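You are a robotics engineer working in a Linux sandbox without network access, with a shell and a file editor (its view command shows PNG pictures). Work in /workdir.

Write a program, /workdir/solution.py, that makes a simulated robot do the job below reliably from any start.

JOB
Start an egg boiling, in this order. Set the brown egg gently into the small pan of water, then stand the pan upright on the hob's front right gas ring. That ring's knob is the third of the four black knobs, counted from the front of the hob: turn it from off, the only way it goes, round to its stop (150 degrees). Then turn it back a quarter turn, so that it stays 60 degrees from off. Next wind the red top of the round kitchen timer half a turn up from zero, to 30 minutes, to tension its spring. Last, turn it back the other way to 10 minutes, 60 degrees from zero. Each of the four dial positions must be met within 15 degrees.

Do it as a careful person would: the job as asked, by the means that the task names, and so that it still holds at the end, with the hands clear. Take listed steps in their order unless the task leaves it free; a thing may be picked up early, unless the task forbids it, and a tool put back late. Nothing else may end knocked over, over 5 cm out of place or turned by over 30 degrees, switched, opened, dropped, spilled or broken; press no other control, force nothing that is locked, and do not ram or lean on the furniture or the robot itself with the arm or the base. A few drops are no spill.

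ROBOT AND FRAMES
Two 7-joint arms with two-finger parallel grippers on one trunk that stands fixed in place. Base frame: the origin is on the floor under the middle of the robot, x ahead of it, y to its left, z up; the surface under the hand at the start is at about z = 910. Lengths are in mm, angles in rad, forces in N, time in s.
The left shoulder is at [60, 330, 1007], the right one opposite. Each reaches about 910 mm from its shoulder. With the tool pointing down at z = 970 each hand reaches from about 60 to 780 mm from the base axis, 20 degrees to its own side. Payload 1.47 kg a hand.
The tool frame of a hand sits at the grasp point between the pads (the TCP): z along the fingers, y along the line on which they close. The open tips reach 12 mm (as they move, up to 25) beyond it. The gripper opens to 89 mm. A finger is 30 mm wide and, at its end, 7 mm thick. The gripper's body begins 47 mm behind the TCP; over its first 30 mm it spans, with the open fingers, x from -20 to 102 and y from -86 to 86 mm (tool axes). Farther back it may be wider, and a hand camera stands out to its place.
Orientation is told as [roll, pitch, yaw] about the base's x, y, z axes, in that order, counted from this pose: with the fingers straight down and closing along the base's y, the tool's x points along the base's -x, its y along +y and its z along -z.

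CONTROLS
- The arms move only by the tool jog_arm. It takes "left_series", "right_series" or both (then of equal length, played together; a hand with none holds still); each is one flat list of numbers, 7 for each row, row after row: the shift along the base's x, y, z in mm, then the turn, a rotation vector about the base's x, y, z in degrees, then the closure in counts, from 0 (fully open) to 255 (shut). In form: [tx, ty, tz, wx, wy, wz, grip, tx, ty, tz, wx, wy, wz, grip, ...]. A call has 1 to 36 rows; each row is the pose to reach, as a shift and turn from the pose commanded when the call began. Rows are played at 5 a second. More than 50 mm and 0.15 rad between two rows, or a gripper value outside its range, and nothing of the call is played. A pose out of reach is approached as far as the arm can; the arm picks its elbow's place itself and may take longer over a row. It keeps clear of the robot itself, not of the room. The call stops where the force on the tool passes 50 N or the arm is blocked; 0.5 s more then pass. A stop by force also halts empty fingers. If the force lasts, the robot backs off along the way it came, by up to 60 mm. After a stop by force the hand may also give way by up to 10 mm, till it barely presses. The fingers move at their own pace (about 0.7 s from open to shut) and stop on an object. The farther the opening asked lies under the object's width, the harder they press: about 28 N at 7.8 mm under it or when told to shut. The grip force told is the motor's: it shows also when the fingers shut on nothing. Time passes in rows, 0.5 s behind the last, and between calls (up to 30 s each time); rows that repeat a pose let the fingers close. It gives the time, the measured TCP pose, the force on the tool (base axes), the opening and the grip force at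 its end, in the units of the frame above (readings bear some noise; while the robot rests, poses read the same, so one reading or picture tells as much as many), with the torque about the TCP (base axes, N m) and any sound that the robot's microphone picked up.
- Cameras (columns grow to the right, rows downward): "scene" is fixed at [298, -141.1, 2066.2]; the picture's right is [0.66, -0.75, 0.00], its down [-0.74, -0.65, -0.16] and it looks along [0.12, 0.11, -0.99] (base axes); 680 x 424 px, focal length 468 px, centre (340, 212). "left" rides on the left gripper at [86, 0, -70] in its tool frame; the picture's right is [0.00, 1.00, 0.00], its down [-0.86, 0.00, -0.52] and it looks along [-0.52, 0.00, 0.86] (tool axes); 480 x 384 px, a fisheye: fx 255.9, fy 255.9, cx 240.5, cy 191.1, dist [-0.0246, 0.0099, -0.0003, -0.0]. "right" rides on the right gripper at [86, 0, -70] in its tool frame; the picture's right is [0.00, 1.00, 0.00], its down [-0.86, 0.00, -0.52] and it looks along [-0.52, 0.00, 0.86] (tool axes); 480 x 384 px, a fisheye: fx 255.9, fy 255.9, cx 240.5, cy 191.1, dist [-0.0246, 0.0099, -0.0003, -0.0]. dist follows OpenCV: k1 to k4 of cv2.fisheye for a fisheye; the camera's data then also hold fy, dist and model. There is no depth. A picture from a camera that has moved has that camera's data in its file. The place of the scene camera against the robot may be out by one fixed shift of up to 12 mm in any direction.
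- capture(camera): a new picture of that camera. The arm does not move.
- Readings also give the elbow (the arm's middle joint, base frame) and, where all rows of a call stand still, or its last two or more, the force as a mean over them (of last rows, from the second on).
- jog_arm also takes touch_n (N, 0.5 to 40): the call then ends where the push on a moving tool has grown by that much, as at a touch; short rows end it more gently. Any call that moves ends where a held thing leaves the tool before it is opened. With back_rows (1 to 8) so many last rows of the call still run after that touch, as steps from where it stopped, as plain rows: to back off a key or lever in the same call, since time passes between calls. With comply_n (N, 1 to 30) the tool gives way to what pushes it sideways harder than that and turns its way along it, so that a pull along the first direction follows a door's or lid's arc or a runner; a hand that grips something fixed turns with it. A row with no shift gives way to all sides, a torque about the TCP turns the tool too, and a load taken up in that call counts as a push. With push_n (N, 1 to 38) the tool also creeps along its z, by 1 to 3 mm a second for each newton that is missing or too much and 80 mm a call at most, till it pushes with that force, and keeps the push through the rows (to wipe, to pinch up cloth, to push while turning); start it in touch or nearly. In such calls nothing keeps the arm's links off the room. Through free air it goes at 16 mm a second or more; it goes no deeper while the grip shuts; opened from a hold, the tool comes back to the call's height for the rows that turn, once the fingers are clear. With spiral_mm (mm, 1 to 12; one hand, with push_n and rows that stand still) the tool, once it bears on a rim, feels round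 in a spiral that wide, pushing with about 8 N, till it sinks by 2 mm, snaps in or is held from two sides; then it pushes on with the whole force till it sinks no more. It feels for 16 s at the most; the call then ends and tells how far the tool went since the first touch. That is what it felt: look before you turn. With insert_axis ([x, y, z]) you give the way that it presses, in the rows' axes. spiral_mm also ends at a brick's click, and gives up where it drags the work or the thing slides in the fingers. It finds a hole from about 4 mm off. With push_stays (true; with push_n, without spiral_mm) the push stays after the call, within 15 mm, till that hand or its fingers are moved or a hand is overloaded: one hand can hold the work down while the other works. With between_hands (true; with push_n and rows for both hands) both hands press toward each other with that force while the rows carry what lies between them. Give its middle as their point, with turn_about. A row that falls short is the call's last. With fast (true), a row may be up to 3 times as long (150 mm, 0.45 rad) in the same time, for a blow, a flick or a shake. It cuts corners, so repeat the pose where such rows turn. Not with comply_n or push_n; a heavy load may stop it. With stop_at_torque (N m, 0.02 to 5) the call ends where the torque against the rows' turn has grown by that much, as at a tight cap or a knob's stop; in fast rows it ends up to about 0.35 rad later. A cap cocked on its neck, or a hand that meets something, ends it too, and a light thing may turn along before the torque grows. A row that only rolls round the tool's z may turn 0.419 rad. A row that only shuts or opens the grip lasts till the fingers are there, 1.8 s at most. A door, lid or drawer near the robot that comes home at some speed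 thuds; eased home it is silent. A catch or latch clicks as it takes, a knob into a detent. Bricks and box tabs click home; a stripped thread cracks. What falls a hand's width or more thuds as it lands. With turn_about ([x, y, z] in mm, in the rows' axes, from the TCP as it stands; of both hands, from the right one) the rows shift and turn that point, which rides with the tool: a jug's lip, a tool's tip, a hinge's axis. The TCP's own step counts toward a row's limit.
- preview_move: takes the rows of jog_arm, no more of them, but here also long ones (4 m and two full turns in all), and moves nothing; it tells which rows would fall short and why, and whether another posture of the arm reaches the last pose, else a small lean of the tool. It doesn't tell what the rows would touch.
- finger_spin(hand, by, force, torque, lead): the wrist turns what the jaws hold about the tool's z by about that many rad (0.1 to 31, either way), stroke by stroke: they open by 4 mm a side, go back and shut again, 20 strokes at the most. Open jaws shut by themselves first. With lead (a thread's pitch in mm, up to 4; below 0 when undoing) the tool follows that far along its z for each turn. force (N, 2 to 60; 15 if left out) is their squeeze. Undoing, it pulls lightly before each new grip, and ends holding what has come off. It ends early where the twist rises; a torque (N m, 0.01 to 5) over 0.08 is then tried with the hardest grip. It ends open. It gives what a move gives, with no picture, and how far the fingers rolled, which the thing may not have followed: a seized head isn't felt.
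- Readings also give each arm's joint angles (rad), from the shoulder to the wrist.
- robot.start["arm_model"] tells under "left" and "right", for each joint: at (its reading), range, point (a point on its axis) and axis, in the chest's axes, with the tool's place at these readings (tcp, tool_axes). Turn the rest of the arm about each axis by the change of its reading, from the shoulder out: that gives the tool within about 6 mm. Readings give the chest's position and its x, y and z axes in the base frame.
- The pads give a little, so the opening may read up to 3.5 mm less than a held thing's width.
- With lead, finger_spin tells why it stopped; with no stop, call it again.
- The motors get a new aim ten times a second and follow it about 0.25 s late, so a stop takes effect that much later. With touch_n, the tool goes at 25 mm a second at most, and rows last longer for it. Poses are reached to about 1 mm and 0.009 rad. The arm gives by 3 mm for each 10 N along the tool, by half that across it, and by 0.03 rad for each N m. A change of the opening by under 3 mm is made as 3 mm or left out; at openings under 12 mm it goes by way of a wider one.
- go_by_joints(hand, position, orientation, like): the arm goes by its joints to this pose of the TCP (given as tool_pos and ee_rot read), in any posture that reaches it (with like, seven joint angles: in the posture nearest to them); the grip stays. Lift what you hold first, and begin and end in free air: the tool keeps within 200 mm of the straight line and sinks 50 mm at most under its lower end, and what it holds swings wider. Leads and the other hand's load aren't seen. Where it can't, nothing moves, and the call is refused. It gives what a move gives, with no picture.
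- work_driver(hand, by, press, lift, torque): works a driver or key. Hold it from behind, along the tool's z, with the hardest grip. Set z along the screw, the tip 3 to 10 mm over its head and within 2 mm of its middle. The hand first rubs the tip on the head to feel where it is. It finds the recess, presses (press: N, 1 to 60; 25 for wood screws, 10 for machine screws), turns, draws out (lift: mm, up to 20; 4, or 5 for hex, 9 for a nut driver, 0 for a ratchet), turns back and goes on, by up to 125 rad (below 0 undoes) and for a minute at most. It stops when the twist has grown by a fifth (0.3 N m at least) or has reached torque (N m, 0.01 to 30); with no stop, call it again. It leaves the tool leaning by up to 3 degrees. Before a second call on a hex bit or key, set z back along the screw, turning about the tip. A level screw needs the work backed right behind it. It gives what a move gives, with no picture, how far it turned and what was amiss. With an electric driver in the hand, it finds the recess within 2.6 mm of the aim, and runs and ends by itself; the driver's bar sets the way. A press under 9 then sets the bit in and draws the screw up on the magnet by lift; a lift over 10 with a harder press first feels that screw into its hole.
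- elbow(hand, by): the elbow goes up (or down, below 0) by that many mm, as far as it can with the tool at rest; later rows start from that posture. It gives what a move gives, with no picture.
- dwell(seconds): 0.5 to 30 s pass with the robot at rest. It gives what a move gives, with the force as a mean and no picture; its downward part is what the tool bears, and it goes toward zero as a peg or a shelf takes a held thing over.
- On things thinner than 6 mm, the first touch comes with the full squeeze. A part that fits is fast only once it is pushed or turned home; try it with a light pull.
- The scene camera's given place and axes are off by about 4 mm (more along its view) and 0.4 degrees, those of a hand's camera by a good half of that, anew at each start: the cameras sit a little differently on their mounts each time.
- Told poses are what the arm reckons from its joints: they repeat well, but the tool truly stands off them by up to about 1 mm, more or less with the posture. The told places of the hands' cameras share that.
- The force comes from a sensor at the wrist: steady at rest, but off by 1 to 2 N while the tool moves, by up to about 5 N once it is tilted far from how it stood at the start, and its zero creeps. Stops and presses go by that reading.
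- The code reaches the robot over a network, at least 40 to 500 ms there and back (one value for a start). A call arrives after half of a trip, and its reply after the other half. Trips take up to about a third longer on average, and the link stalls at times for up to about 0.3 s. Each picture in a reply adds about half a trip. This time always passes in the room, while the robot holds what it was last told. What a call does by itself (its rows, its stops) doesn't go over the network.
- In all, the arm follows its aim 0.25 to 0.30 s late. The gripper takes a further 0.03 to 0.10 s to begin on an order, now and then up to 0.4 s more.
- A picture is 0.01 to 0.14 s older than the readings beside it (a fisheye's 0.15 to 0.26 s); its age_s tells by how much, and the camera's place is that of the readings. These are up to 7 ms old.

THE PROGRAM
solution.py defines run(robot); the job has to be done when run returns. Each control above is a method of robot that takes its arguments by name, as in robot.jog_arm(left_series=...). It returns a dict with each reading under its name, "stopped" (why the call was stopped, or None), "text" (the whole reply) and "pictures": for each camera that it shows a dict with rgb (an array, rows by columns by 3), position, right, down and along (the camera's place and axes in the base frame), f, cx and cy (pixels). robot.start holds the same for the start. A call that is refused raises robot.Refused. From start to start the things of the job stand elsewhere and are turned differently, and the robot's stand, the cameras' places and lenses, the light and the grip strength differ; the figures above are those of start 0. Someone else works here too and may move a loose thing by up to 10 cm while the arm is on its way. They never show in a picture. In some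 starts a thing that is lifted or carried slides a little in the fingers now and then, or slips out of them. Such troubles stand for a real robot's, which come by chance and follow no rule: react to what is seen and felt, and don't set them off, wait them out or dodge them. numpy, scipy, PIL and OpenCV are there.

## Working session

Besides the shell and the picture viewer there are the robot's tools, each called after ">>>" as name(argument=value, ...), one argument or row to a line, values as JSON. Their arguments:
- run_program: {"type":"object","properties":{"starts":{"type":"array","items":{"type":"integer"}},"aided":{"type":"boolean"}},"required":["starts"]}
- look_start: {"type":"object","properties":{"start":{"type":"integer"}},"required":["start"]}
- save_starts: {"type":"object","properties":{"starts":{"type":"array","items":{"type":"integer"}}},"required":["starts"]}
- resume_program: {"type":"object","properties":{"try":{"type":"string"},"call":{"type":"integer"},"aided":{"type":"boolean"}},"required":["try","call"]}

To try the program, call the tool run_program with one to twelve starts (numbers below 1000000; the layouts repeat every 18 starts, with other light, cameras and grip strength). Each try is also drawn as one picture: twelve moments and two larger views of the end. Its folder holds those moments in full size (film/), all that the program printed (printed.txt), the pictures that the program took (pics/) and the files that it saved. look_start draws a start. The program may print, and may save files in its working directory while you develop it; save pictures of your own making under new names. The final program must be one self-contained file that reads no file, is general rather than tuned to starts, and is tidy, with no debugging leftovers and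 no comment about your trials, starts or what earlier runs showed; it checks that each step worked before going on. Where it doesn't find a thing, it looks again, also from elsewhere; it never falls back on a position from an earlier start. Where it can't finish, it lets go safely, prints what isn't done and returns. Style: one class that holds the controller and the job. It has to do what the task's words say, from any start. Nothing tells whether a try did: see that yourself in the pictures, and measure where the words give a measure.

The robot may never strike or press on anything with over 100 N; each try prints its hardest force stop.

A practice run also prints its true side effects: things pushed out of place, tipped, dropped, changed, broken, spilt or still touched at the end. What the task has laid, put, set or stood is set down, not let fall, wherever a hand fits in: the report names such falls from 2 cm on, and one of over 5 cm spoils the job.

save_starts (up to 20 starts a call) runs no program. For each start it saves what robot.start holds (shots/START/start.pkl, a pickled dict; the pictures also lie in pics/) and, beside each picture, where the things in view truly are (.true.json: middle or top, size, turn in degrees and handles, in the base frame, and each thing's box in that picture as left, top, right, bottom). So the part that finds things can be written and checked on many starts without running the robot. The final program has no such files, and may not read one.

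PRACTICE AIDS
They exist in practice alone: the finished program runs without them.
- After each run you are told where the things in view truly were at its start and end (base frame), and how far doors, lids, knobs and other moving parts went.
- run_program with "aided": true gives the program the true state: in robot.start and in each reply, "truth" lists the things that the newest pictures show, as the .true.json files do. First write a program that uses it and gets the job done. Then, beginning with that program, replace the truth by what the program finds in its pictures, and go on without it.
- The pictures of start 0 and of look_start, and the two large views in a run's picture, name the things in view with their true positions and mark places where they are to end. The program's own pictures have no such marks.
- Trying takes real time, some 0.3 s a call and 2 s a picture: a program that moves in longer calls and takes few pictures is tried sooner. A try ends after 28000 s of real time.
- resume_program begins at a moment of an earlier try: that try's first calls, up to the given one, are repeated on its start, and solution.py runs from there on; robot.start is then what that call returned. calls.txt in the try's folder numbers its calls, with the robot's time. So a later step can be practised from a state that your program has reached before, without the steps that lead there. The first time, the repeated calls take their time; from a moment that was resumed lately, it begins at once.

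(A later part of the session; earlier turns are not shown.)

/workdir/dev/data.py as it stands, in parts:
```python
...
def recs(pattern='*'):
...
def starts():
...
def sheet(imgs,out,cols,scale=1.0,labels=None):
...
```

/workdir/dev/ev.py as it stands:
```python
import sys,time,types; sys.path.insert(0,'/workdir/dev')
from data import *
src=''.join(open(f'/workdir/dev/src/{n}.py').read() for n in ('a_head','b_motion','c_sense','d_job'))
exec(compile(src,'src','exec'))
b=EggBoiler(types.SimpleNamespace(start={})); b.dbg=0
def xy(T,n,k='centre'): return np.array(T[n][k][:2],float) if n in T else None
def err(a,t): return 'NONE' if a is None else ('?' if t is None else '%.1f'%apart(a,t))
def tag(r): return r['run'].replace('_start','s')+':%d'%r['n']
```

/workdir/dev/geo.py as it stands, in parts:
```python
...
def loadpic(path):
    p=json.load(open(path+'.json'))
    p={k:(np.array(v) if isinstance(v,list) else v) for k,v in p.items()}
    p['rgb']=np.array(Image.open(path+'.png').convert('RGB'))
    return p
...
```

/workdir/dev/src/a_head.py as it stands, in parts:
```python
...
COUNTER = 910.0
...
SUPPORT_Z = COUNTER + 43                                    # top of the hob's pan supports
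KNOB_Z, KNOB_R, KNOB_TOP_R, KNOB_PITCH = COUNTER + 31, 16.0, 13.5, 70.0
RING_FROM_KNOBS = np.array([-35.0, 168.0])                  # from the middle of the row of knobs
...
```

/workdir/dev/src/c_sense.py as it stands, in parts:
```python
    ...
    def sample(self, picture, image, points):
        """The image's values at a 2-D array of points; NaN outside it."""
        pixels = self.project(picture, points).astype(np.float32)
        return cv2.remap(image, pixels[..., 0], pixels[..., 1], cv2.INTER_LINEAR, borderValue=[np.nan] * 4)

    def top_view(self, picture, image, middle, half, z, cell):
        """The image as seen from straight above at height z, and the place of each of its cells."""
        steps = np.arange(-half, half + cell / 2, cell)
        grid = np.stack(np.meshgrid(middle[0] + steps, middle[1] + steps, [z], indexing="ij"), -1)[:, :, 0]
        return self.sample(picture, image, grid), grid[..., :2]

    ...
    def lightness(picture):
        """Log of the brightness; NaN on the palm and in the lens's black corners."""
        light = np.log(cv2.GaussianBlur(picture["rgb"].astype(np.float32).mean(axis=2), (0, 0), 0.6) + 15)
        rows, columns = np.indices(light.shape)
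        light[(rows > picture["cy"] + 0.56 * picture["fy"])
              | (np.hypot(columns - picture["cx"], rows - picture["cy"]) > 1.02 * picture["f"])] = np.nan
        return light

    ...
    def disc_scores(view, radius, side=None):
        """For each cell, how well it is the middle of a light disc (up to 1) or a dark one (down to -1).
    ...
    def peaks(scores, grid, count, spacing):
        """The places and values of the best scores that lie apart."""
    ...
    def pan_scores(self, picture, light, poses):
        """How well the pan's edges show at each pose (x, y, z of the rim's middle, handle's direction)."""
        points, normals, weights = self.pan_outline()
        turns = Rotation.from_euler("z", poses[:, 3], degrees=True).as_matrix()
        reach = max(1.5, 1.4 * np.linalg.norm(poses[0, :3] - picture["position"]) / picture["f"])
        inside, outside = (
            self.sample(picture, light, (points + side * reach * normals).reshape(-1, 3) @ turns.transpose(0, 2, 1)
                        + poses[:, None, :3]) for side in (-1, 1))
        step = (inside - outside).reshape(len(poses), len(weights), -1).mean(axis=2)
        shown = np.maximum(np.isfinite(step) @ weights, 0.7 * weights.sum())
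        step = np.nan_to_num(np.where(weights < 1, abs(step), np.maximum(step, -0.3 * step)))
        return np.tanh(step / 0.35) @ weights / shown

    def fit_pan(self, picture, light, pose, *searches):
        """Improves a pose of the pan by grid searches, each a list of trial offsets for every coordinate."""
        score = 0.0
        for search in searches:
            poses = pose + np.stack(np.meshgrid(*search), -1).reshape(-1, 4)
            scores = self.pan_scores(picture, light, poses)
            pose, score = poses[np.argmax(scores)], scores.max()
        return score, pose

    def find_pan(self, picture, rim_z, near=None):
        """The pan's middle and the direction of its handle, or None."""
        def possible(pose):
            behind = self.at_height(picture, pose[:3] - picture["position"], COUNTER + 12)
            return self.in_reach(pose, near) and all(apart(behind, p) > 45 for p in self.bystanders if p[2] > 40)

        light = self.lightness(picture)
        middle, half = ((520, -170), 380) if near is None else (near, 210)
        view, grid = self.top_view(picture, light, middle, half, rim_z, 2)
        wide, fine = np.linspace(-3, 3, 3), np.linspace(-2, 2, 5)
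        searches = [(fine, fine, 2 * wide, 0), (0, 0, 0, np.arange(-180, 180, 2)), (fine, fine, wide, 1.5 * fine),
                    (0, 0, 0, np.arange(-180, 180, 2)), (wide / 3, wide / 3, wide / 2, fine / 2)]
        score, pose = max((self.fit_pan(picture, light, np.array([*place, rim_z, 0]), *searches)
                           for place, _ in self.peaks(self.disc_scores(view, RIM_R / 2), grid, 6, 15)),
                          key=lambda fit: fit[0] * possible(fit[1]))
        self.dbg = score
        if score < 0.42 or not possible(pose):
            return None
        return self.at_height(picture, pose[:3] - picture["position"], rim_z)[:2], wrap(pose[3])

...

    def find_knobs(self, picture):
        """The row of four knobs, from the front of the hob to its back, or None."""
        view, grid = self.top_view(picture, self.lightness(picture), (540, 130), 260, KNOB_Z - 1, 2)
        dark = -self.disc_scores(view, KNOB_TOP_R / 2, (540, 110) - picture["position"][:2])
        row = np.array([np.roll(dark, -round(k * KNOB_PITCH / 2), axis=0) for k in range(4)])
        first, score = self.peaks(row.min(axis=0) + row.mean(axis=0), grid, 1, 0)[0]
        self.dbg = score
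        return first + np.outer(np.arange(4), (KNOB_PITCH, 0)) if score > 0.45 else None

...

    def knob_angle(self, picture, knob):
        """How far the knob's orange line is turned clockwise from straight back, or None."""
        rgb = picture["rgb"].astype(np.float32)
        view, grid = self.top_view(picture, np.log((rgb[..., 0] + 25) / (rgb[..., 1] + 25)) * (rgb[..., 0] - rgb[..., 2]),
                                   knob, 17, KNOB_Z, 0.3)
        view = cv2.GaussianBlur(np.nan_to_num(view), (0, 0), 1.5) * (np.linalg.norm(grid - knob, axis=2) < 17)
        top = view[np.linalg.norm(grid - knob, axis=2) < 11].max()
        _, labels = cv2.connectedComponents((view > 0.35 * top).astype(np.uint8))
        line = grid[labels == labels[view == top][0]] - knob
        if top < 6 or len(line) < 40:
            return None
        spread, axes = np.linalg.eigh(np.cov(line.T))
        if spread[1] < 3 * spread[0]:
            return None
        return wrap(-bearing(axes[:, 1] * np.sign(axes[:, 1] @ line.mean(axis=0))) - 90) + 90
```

```bash
cd /workdir/dev/src && python3 - <<'E'
p='c_sense.py'; s=open(p).read()
def rep(a,b):
    global s
    assert s.count(a)==1,(s.count(a),a); s=s.replace(a,b)
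i=s.index('        reach = max(1.5'); j=s.index('    def fit_pan')
s=s[:i]+'''        pace = max(1.2, 1.2 * np.linalg.norm(poses[0, :3] - picture["position"]) / picture["f"])
        patches = points[:, :, None] + normals[:, :, None] * pace * np.arange(-1.5, 2)[:, None]
        seen = self.sample(picture, light, patches.reshape(-1, 3) @ turns.transpose(0, 2, 1) + poses[:, None, :3])
        seen = seen.reshape(len(poses), *patches.shape[:3])
        across = (np.diff(seen, axis=3) ** 2).mean(axis=2) @ (0.25, 0.5, 0.25)
        along = (np.diff(seen, axis=2) ** 2).mean(axis=(2, 3)) * 1.5 * (pace / 3.5) ** 2
        edge = (across - along) / (across + along + 0.006)
        lighter = np.tanh((seen[..., :2] - seen[..., 2:]).mean(axis=(2, 3)) / 0.3)
        runs = np.where(weights < 1, edge, 0.7 * edge + 0.3 * np.maximum(lighter, 0))
        return np.nan_to_num(runs) @ weights / np.maximum(np.isfinite(runs) @ weights, 0.7 * weights.sum())

'''+s[j:]
rep("if score < 0.42 or","if score < 0.25 or")
open(p,'w').write(s)
E
cd /workdir; python3 dev/ev1.py '01[23]*' Ss | sed -e 's/ egg.* pan//' -e 's/by.*//' | tr '\n' '|'; echo; time python3 dev/ev1.py '01[23]*' p | cut -d' ' -f1,2,4- | sed 's/egg in.*//' | paste - -
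```

```text
shot0:0 1.6 -2 0.68 |shot1:0 3.7 -2 0.72 |shot3:0 2.8 -2 0.65 |shot4:0 3.9 -2 0.77 |shot5:0 1.9 -2 0.61 |shot6:0 2.1 -0 0.72 |shot7:0 5.4 2 0.59 |shot8:0 2.9 -2 0.70 |shot9:0 1.2 0 0.58 |shot10:0 8.2 -15 0.55 |shot11:0 1.9 -0 0.55 |shot12:0 3.3 -2 0.66 |shot13:0 2.3 1 0.64 |shot14:0 0.5 -0 0.64 |shot15:0 3.0 -0 0.67 |shot16:0 2.1 3 0.48 |shot17:0 3.8 -2 0.63 |012s1:2 3.5 -2 0.62 |013s3:2 2.1 -0 0.50 |013s6:2 2.5 -1 0.64 |
012s1:3 look_down_on 1078 [-1. -2.] 0 0.79 	012s1:6 set_egg_in_p 1029 [ 1. -2.] 0 0.60 
012s1:7 set_egg_in_p 966 [1.3 0.9] 1 0.59 	012s1:8 look_down_on 1078 [-1. -2.] 0 0.78 
012s1:9 over_handle< 1045 [-2.9  3.4] -3 0.42 	012s1:10 look_down_on 1078 [-1. -1.] -0 0.77 
012s1:11 over_handle< 1044 [ 1.1 -1.5] 0 0.83 	012s1:12 pick_pan<pan 985 [ 2. -2.] 0 0.84 
012s1:13 carry_pan<pa 962 [ 1.8 -4. ] -0 0.74 	012s1:14 carry_pan<pa 977 [ 2.2 -0.9] 2 0.68 
012s1:15 carry_pan<pa 1045 [2.  3.7] -9 0.48 	012s1:16 carry_pan<pa 1019 [ 3.  -3.6] -2 0.54 
012s1:17 carry_pan<pa 1004 [-1.8 -5.2] -1 0.64 	012s1:18 carry_pan<pa 1086 [-0.5 -2.3] 0 0.68 
013s3:3 look_down_on 1078 [1. 1.] 0 0.76 	013s3:6 set_egg_in_p 1029 [4.7 3.7] -2 0.46 
013s3:7 set_egg_in_p 965 [-0.9  0.3] 2 0.67 	013s3:8 look_down_on 1078 [1. 1.] 0 0.77 
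013s3:9 over_handle< 1045 [-1.2  0.1] 1 0.71 	013s3:10 pick_pan<pan 985 [-3.5 -3.5] 3 0.66 
013s3:11 carry_pan<pa 962 [ 0.9 -0.9] 0 0.75 	013s3:12 carry_pan<pa 976 [ 1.1 -4. ] 0 0.63 
013s3:13 carry_pan<pa 1044 [6.1 0.4] -3 0.53 	013s3:14 carry_pan<pa 1021 [6.1 1.4] -2 0.52 
013s3:15 carry_pan<pa 1015 [6. 1.] -2 0.54 	013s3:16 carry_pan<pa 1088 [0.9 0.6] 0 0.75 
013s6:3 look_down_on 1078 [1.3 3.1] 0 0.77 	013s6:6 set_egg_in_p 1053 [-0.4  3.4] 0 0.62 
013s6:7 set_egg_in_p 966 [-1.  3.] -2 0.68 	013s6:8 look_down_on 1078 [1.3 3.1] 0 0.74 
013s6:9 over_handle< 1044 [ 3.6 -3. ] -2 0.60 	013s6:10 pick_pan<pan 985 [-0.7  4.6] 2 0.66 
013s6:11 carry_pan<pa 963 [-2.1 -0.1] 0 0.66 	013s6:12 carry_pan<pa 978 [-1.1 -0. ] 0 0.66 
013s6:13 carry_pan<pa 1026 [ 4.  -2.8] 15 0.48 	013s6:14 carry_pan<pa 1021 [4.  0.4] -3 0.51 
013s6:15 carry_pan<pa 1005 [1.1 0.4] -177 0.42 	013s6:16 carry_pan<pa 1087 [1.5 1.3] -0 0.69 
real	0m16.493s
user	0m13.572s
sys	0m3.351s
```

```bash
cd /workdir; python3 - <<'E'
import sys; sys.path.insert(0,'/workdir/dev')
from ev import *
ims=[]
for r in starts():
    if r['hand']=='left' and r['run'] in('shot7','shot16','shot17','shot6'):
        p=loadpic(r['file']); k=xy(r['truth'],'front right hob knob')
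        v,g=b.top_view(p,b.lightness(p),k+(-35,0),140,940,2); d=-b.disc_scores(v,13.5/2,(540,110)-p['position'][:2])
        ims+=[np.nan_to_num((v-3)*90).clip(0,255)[:,40:100],(d*400).clip(0,255)[:,40:100]]
sheet(ims,'/workdir/dev/m.png',8,3)
E
```

```text
(no output)
```

View /workdir/dev/m.png

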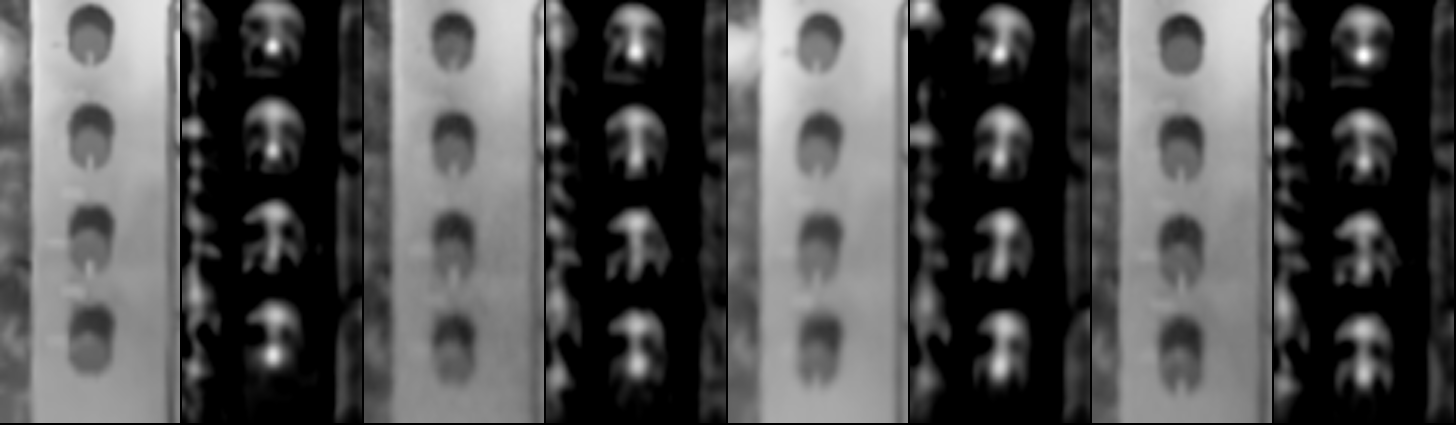

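```bash
cd /workdir/dev/src && python3 - <<'E'
p='c_sense.py'; s=open(p).read()
def rep(a,b):
    global s
    assert s.count(a)==1,(s.count(a),a); s=s.replace(a,b)
i=s.index('    def find_knobs'); j=s.index('    def knob_angle')
s=s[:i]+'''    def stub_scores(self, picture, shape, middle, half, cell):
        """How well a dark round stub on the hob stands at each place: its top's far edge and its foot's near one."""
        light, away, scores = self.lightness(picture), middle - picture["position"][:2], 0
        for (radius, z), side in zip(shape, (away, -away)):
            view, grid = self.top_view(picture, light, middle, half, z, cell)
            scores = scores - self.disc_scores(view, radius / cell, side) / 2
        return scores, grid

    def find_knobs(self, picture):
        """The row of four knobs, from the front of the hob to its back, or None."""
        scores, grid = self.stub_scores(picture, KNOB_SHAPE, np.array([540, 120]), 260, 2)
        row = np.array([np.roll(scores, -round(k * KNOB_PITCH / 2), axis=0) for k in range(4)])
        first, score = self.peaks((row.min(axis=0) + row.mean(axis=0)) / 2, grid, 1, 0)[0]
        self.dbg = score
        return first + np.outer(np.arange(4), (KNOB_PITCH, 0)) if score > 0.25 else None

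    def find_stub(self, picture, shape, near, cell):
        """The middle of a knob or a burner close to a place, or None."""
        scores, grid = self.stub_scores(picture, shape, near, shape[1][0] + 25, cell)
        place, score = self.peaks(scores * (np.linalg.norm(grid - near, axis=2) < 16), grid, 1, 0)[0]
        self.dbg = score
        return place if score > 0.15 else None

    def find_burner(self, picture, near):
        return self.find_stub(picture, BURNER_SHAPE, near, 1.5)

    def find_knob(self, picture, near):
        return self.find_stub(picture, KNOB_SHAPE, near, 1.0)

'''+s[j:]
i=s.index('        wide, fine ='); j=s.index('        score, pose = max(')
s=s[:i]+'''        three, five, all_round = np.linspace(-1, 1, 3), np.linspace(-1, 1, 5), np.arange(-180, 180, 2)
        searches = [(0, 0, 5 * three, all_round), (4 * five, 4 * five, 6 * five, 0), (0, 0, 0, all_round),
                    (2 * five, 2 * five, 3 * three, 2 * three), (three, three, 1.5 * three, 2 * five)]
'''+s[j:]
open(p,'w').write(s)
p='a_head.py'; s=open(p).read()
rep("KNOB_Z, KNOB_R, KNOB_TOP_R, KNOB_PITCH = COUNTER + 31, 16.0, 13.5, 70.0","KNOB_Z, KNOB_R, KNOB_PITCH = COUNTER + 31, 16.0, 70.0\nKNOB_SHAPE = ((14, COUNTER + 30), (17, COUNTER + 8))        # radius and height of top and foot\nBURNER_SHAPE = ((24, COUNTER + 30), (32, COUNTER + 8))")
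open(p,'w').write(s)
E
cd /workdir; python3 - <<'E'
import sys; sys.path.insert(0,'/workdir/dev')
from ev import *
import ev
S=[(r,loadpic(r['file'])) for r in starts()+recs('01[23]*') if r['who'].startswith('survey_hob')]
for rt,rf in ((14,15),(14,16),(14,17),(15,16),(15,18)):
    sh=((rt,940),(rf,918)); o=[]
    for r,p in S:
        c=xy(r['truth'],'front right hob knob'); k=b.find_stub(p,sh,c,2); o.append([*(k-c),b.dbg])
    print('knob',rt,rf,np.mean(o,0).round(2),np.std(o,0).round(2),np.min(o,0).round(2))
for rt,rf,zf in ((24,28,918),(24,30,918),(24,32,918),(24,34,918),(25,30,922),(25,32,925)):
    sh=((rt,940),(rf,zf)); o=[]
    for r,p in S:
        c=xy(r['truth'],'front right gas ring_top','top'); k=b.find_stub(p,sh,c,1.5); o.append([*(k-c),b.dbg])
    print('burner',rt,rf,zf,np.mean(o,0).round(2),np.std(o,0).round(2),np.min(o,0).round(2))
E
python3 dev/ev1.py '01[23]*' Sh; python3 dev/ev1.py '013*' k | grep 'z 103'; python3 dev/ev1.py '01[23]*' Ss | sed -e 's/ egg.* pan//' -e 's/by.*//' | tr '\n' '|'; echo; python3 dev/ev1.py '01[23]*' p | cut -d' ' -f1,2,4- | sed 's/egg in.*//' | paste - - -
```

```text
knob 14 15 [-1.9  -0.8   0.55] [2.93 1.72 0.03] [-8.   -6.    0.49]
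knob 14 16 [-1.   -1.2   0.55] [2.83 1.25 0.03] [-7.   -5.    0.49]
knob 14 17 [-0.5  -1.1   0.53] [2.82 1.61 0.03] [-6.   -6.    0.46]
knob 15 16 [-1.8  -1.2   0.54] [2.71 1.25 0.03] [-7.   -5.    0.48]
knob 15 18 [-0.5 -1.3  0.5] [2.75 1.31 0.02] [-5.   -5.    0.44]
burner 24 28 918 [-6.2   2.42  0.32] [2.49 2.15 0.02] [-11.    -2.     0.28]
burner 24 30 918 [-4.    0.72  0.34] [2.51 3.71 0.03] [-10.   -8.5   0.3]
burner 24 32 918 [-2.48 -1.88  0.39] [2.14 1.95 0.03] [-7.5  -6.    0.33]
burner 24 34 918 [-1.4  -1.4   0.45] [2.24 1.45 0.02] [-6.5  -5.    0.39]
burner 25 30 922 [-4.68  1.1   0.33] [3.23 3.09 0.03] [-11.5   -8.5    0.29]
burner 25 32 925 [-2.85 -0.68  0.33] [4.47 3.63 0.03] [-10.5   -7.5    0.29]
  hob [ 0. -6.] 0.57 [-2. -4.] 0.43  hob [2. 0.] 0.56 [2. 0.] 0.40  hob [-2.  0.] 0.56 [-4. -3.] 0.36  hob [0. 0.] 0.55 [-2. -2.] 0.36  hob [ 2. -2.] 0.56 [ 0. -2.] 0.40  hob [-6.  0.] 0.55 [-8. -3.] 0.40  hob [0. 0.] 0.50 [-3. -2.] 0.44  hob [-2. -2.] 0.58 [-4. -4.] 0.41  hob [ 0. -2.] 0.56 [-3. -4.] 0.33  hob [2. 0.] 0.56 [-1. -2.] 0.38  hob [0. 2.] 0.55 [-2.  0.] 0.40  hob [-6. -2.] 0.53 [-4. -6.] 0.44  hob [0. 0.] 0.56 [-2. -2.] 0.38  hob [-2. -2.] 0.54 [-4. -2.] 0.40  hob [-2. -2.] 0.56 [-4. -4.] 0.34  hob [ 0. -2.] 0.54 [-2. -2.] 0.40  hob [ 2. -2.] 0.55 [ 0. -0.] 0.40  hob [2. 0.] 0.55 [0. 0.] 0.37  hob [-2.  0.] 0.56 [-4. -3.] 0.37  hob [-6.  0.] 0.58 [-6.  3.] 0.34013s3:17 z 1032 yaw 20 [-2. -1.] 0.62 -1.0 0.0
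013s3:18 z 1031 yaw 175 [3. 1.] 0.62 3.6 0.0
013s3:23 z 1031 yaw 112 [ 2. -1.] 0.58 59.8 59.9
013s6:17 z 1030 yaw 20 [-2. -2.] 0.61 -0.3 0.0
013s6:18 z 1031 yaw 175 [1. 2.] 0.61 -1.8 0.0
013s6:23 z 1031 yaw 114 [ 2. -1.] 0.54 59.6 59.8
shot0:0 0.9 -2 0.68 |shot1:0 3.6 -2 0.76 |shot3:0 2.7 -1 0.71 |shot4:0 4.6 -1 0.77 |shot5:0 2.4 -2 0.73 |shot6:0 1.7 -1 0.74 |shot7:0 5.2 2 0.59 |shot8:0 2.4 -2 0.77 |shot9:0 2.7 -7 0.57 |shot10:0 8.2 -15 0.55 |shot11:0 1.5 -5 0.70 |shot12:0 3.0 -2 0.69 |shot13:0 3.0 1 0.67 |shot14:0 0.8 -1 0.68 |shot15:0 4.1 0 0.70 |shot16:0 2.5 3 0.48 |shot17:0 5.0 -2 0.72 |012s1:2 3.1 -3 0.62 |013s3:2 2.9 -1 0.52 |013s6:2 2.0 -1 0.66 |
012s1:3 look_down_on 1078 [-1. -2.] 0 0.79 	012s1:6 set_egg_in_p 1029 [ 0.4 -1.9] 0 0.60 	012s1:7 set_egg_in_p 966 [1.3 0.9] 1 0.59 
012s1:8 look_down_on 1078 [-1. -1.] -1 0.78 	012s1:9 over_handle< 1045 [-0.8  1.9] -2 0.42 	012s1:10 look_down_on 1078 [-0. -1.] -1 0.76 
012s1:11 over_handle< 1044 [ 1.1 -1.5] 0 0.83 	012s1:12 pick_pan<pan 985 [ 2. -2.] 0 0.84 	012s1:13 carry_pan<pa 962 [ 1.7 -4.4] -1 0.74 
012s1:14 carry_pan<pa 977 [ 1.9 -3.4] 0 0.74 	012s1:15 carry_pan<pa 1045 [1. 4.] 151 0.42 	012s1:16 carry_pan<pa 1019 [5. 1.] 18 0.50 
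012s1:17 carry_pan<pa 1004 [-1.2 -4.8] -1 0.63 	012s1:18 carry_pan<pa 1086 [-0.5 -2.3] 0 0.68 	013s3:3 look_down_on 1078 [1. 1.] 0 0.76 
013s3:6 set_egg_in_p 1029 [0.2 0.2] -1 0.65 	013s3:7 set_egg_in_p 965 [-0.9  0.3] 3 0.67 	013s3:8 look_down_on 1078 [1. 1.] 0 0.77 
013s3:9 over_handle< 1045 [0.8 0.7] 0 0.79 	013s3:10 pick_pan<pan 985 [ 6.1 -2.8] -2 0.70 	013s3:11 carry_pan<pa 962 [ 0.8 -0.1] 0 0.76 
013s3:12 carry_pan<pa 976 [0.8 0.9] 0 0.74 	013s3:13 carry_pan<pa 1044 [3. 0.] -2 0.68 	013s3:14 carry_pan<pa 1021 [6.1 1.4] -95 0.44 
013s3:15 carry_pan<pa 1015 [0.3 1.2] 0 0.67 	013s3:16 carry_pan<pa 1088 [1.8 1.6] 0 0.74 	013s6:3 look_down_on 1078 [0.  5.9] 2 0.71 
013s6:6 set_egg_in_p 1053 [-0.4  3.4] 0 0.62 	013s6:7 set_egg_in_p 966 [-1.  3.] -2 0.68 	013s6:8 look_down_on 1078 [1.1 1. ] -1 0.83 
013s6:9 over_handle< 1044 [1.8 4. ] 1 0.71 	013s6:10 pick_pan<pan 985 [-0.7  4.6] 2 0.66 	013s6:11 carry_pan<pa 963 [0. 0.] 1 0.70 
013s6:12 carry_pan<pa 978 [0. 0.] 0 0.69 	013s6:13 carry_pan<pa 1026 [0. 0.] 0 0.66 	013s6:14 carry_pan<pa 1021 [0. 0.] -1 0.64 
013s6:15 carry_pan<pa 1005 [ 0. -1.] -1 0.63 	013s6:16 carry_pan<pa 1087 [1.8 0.6] -1 0.68 	
```

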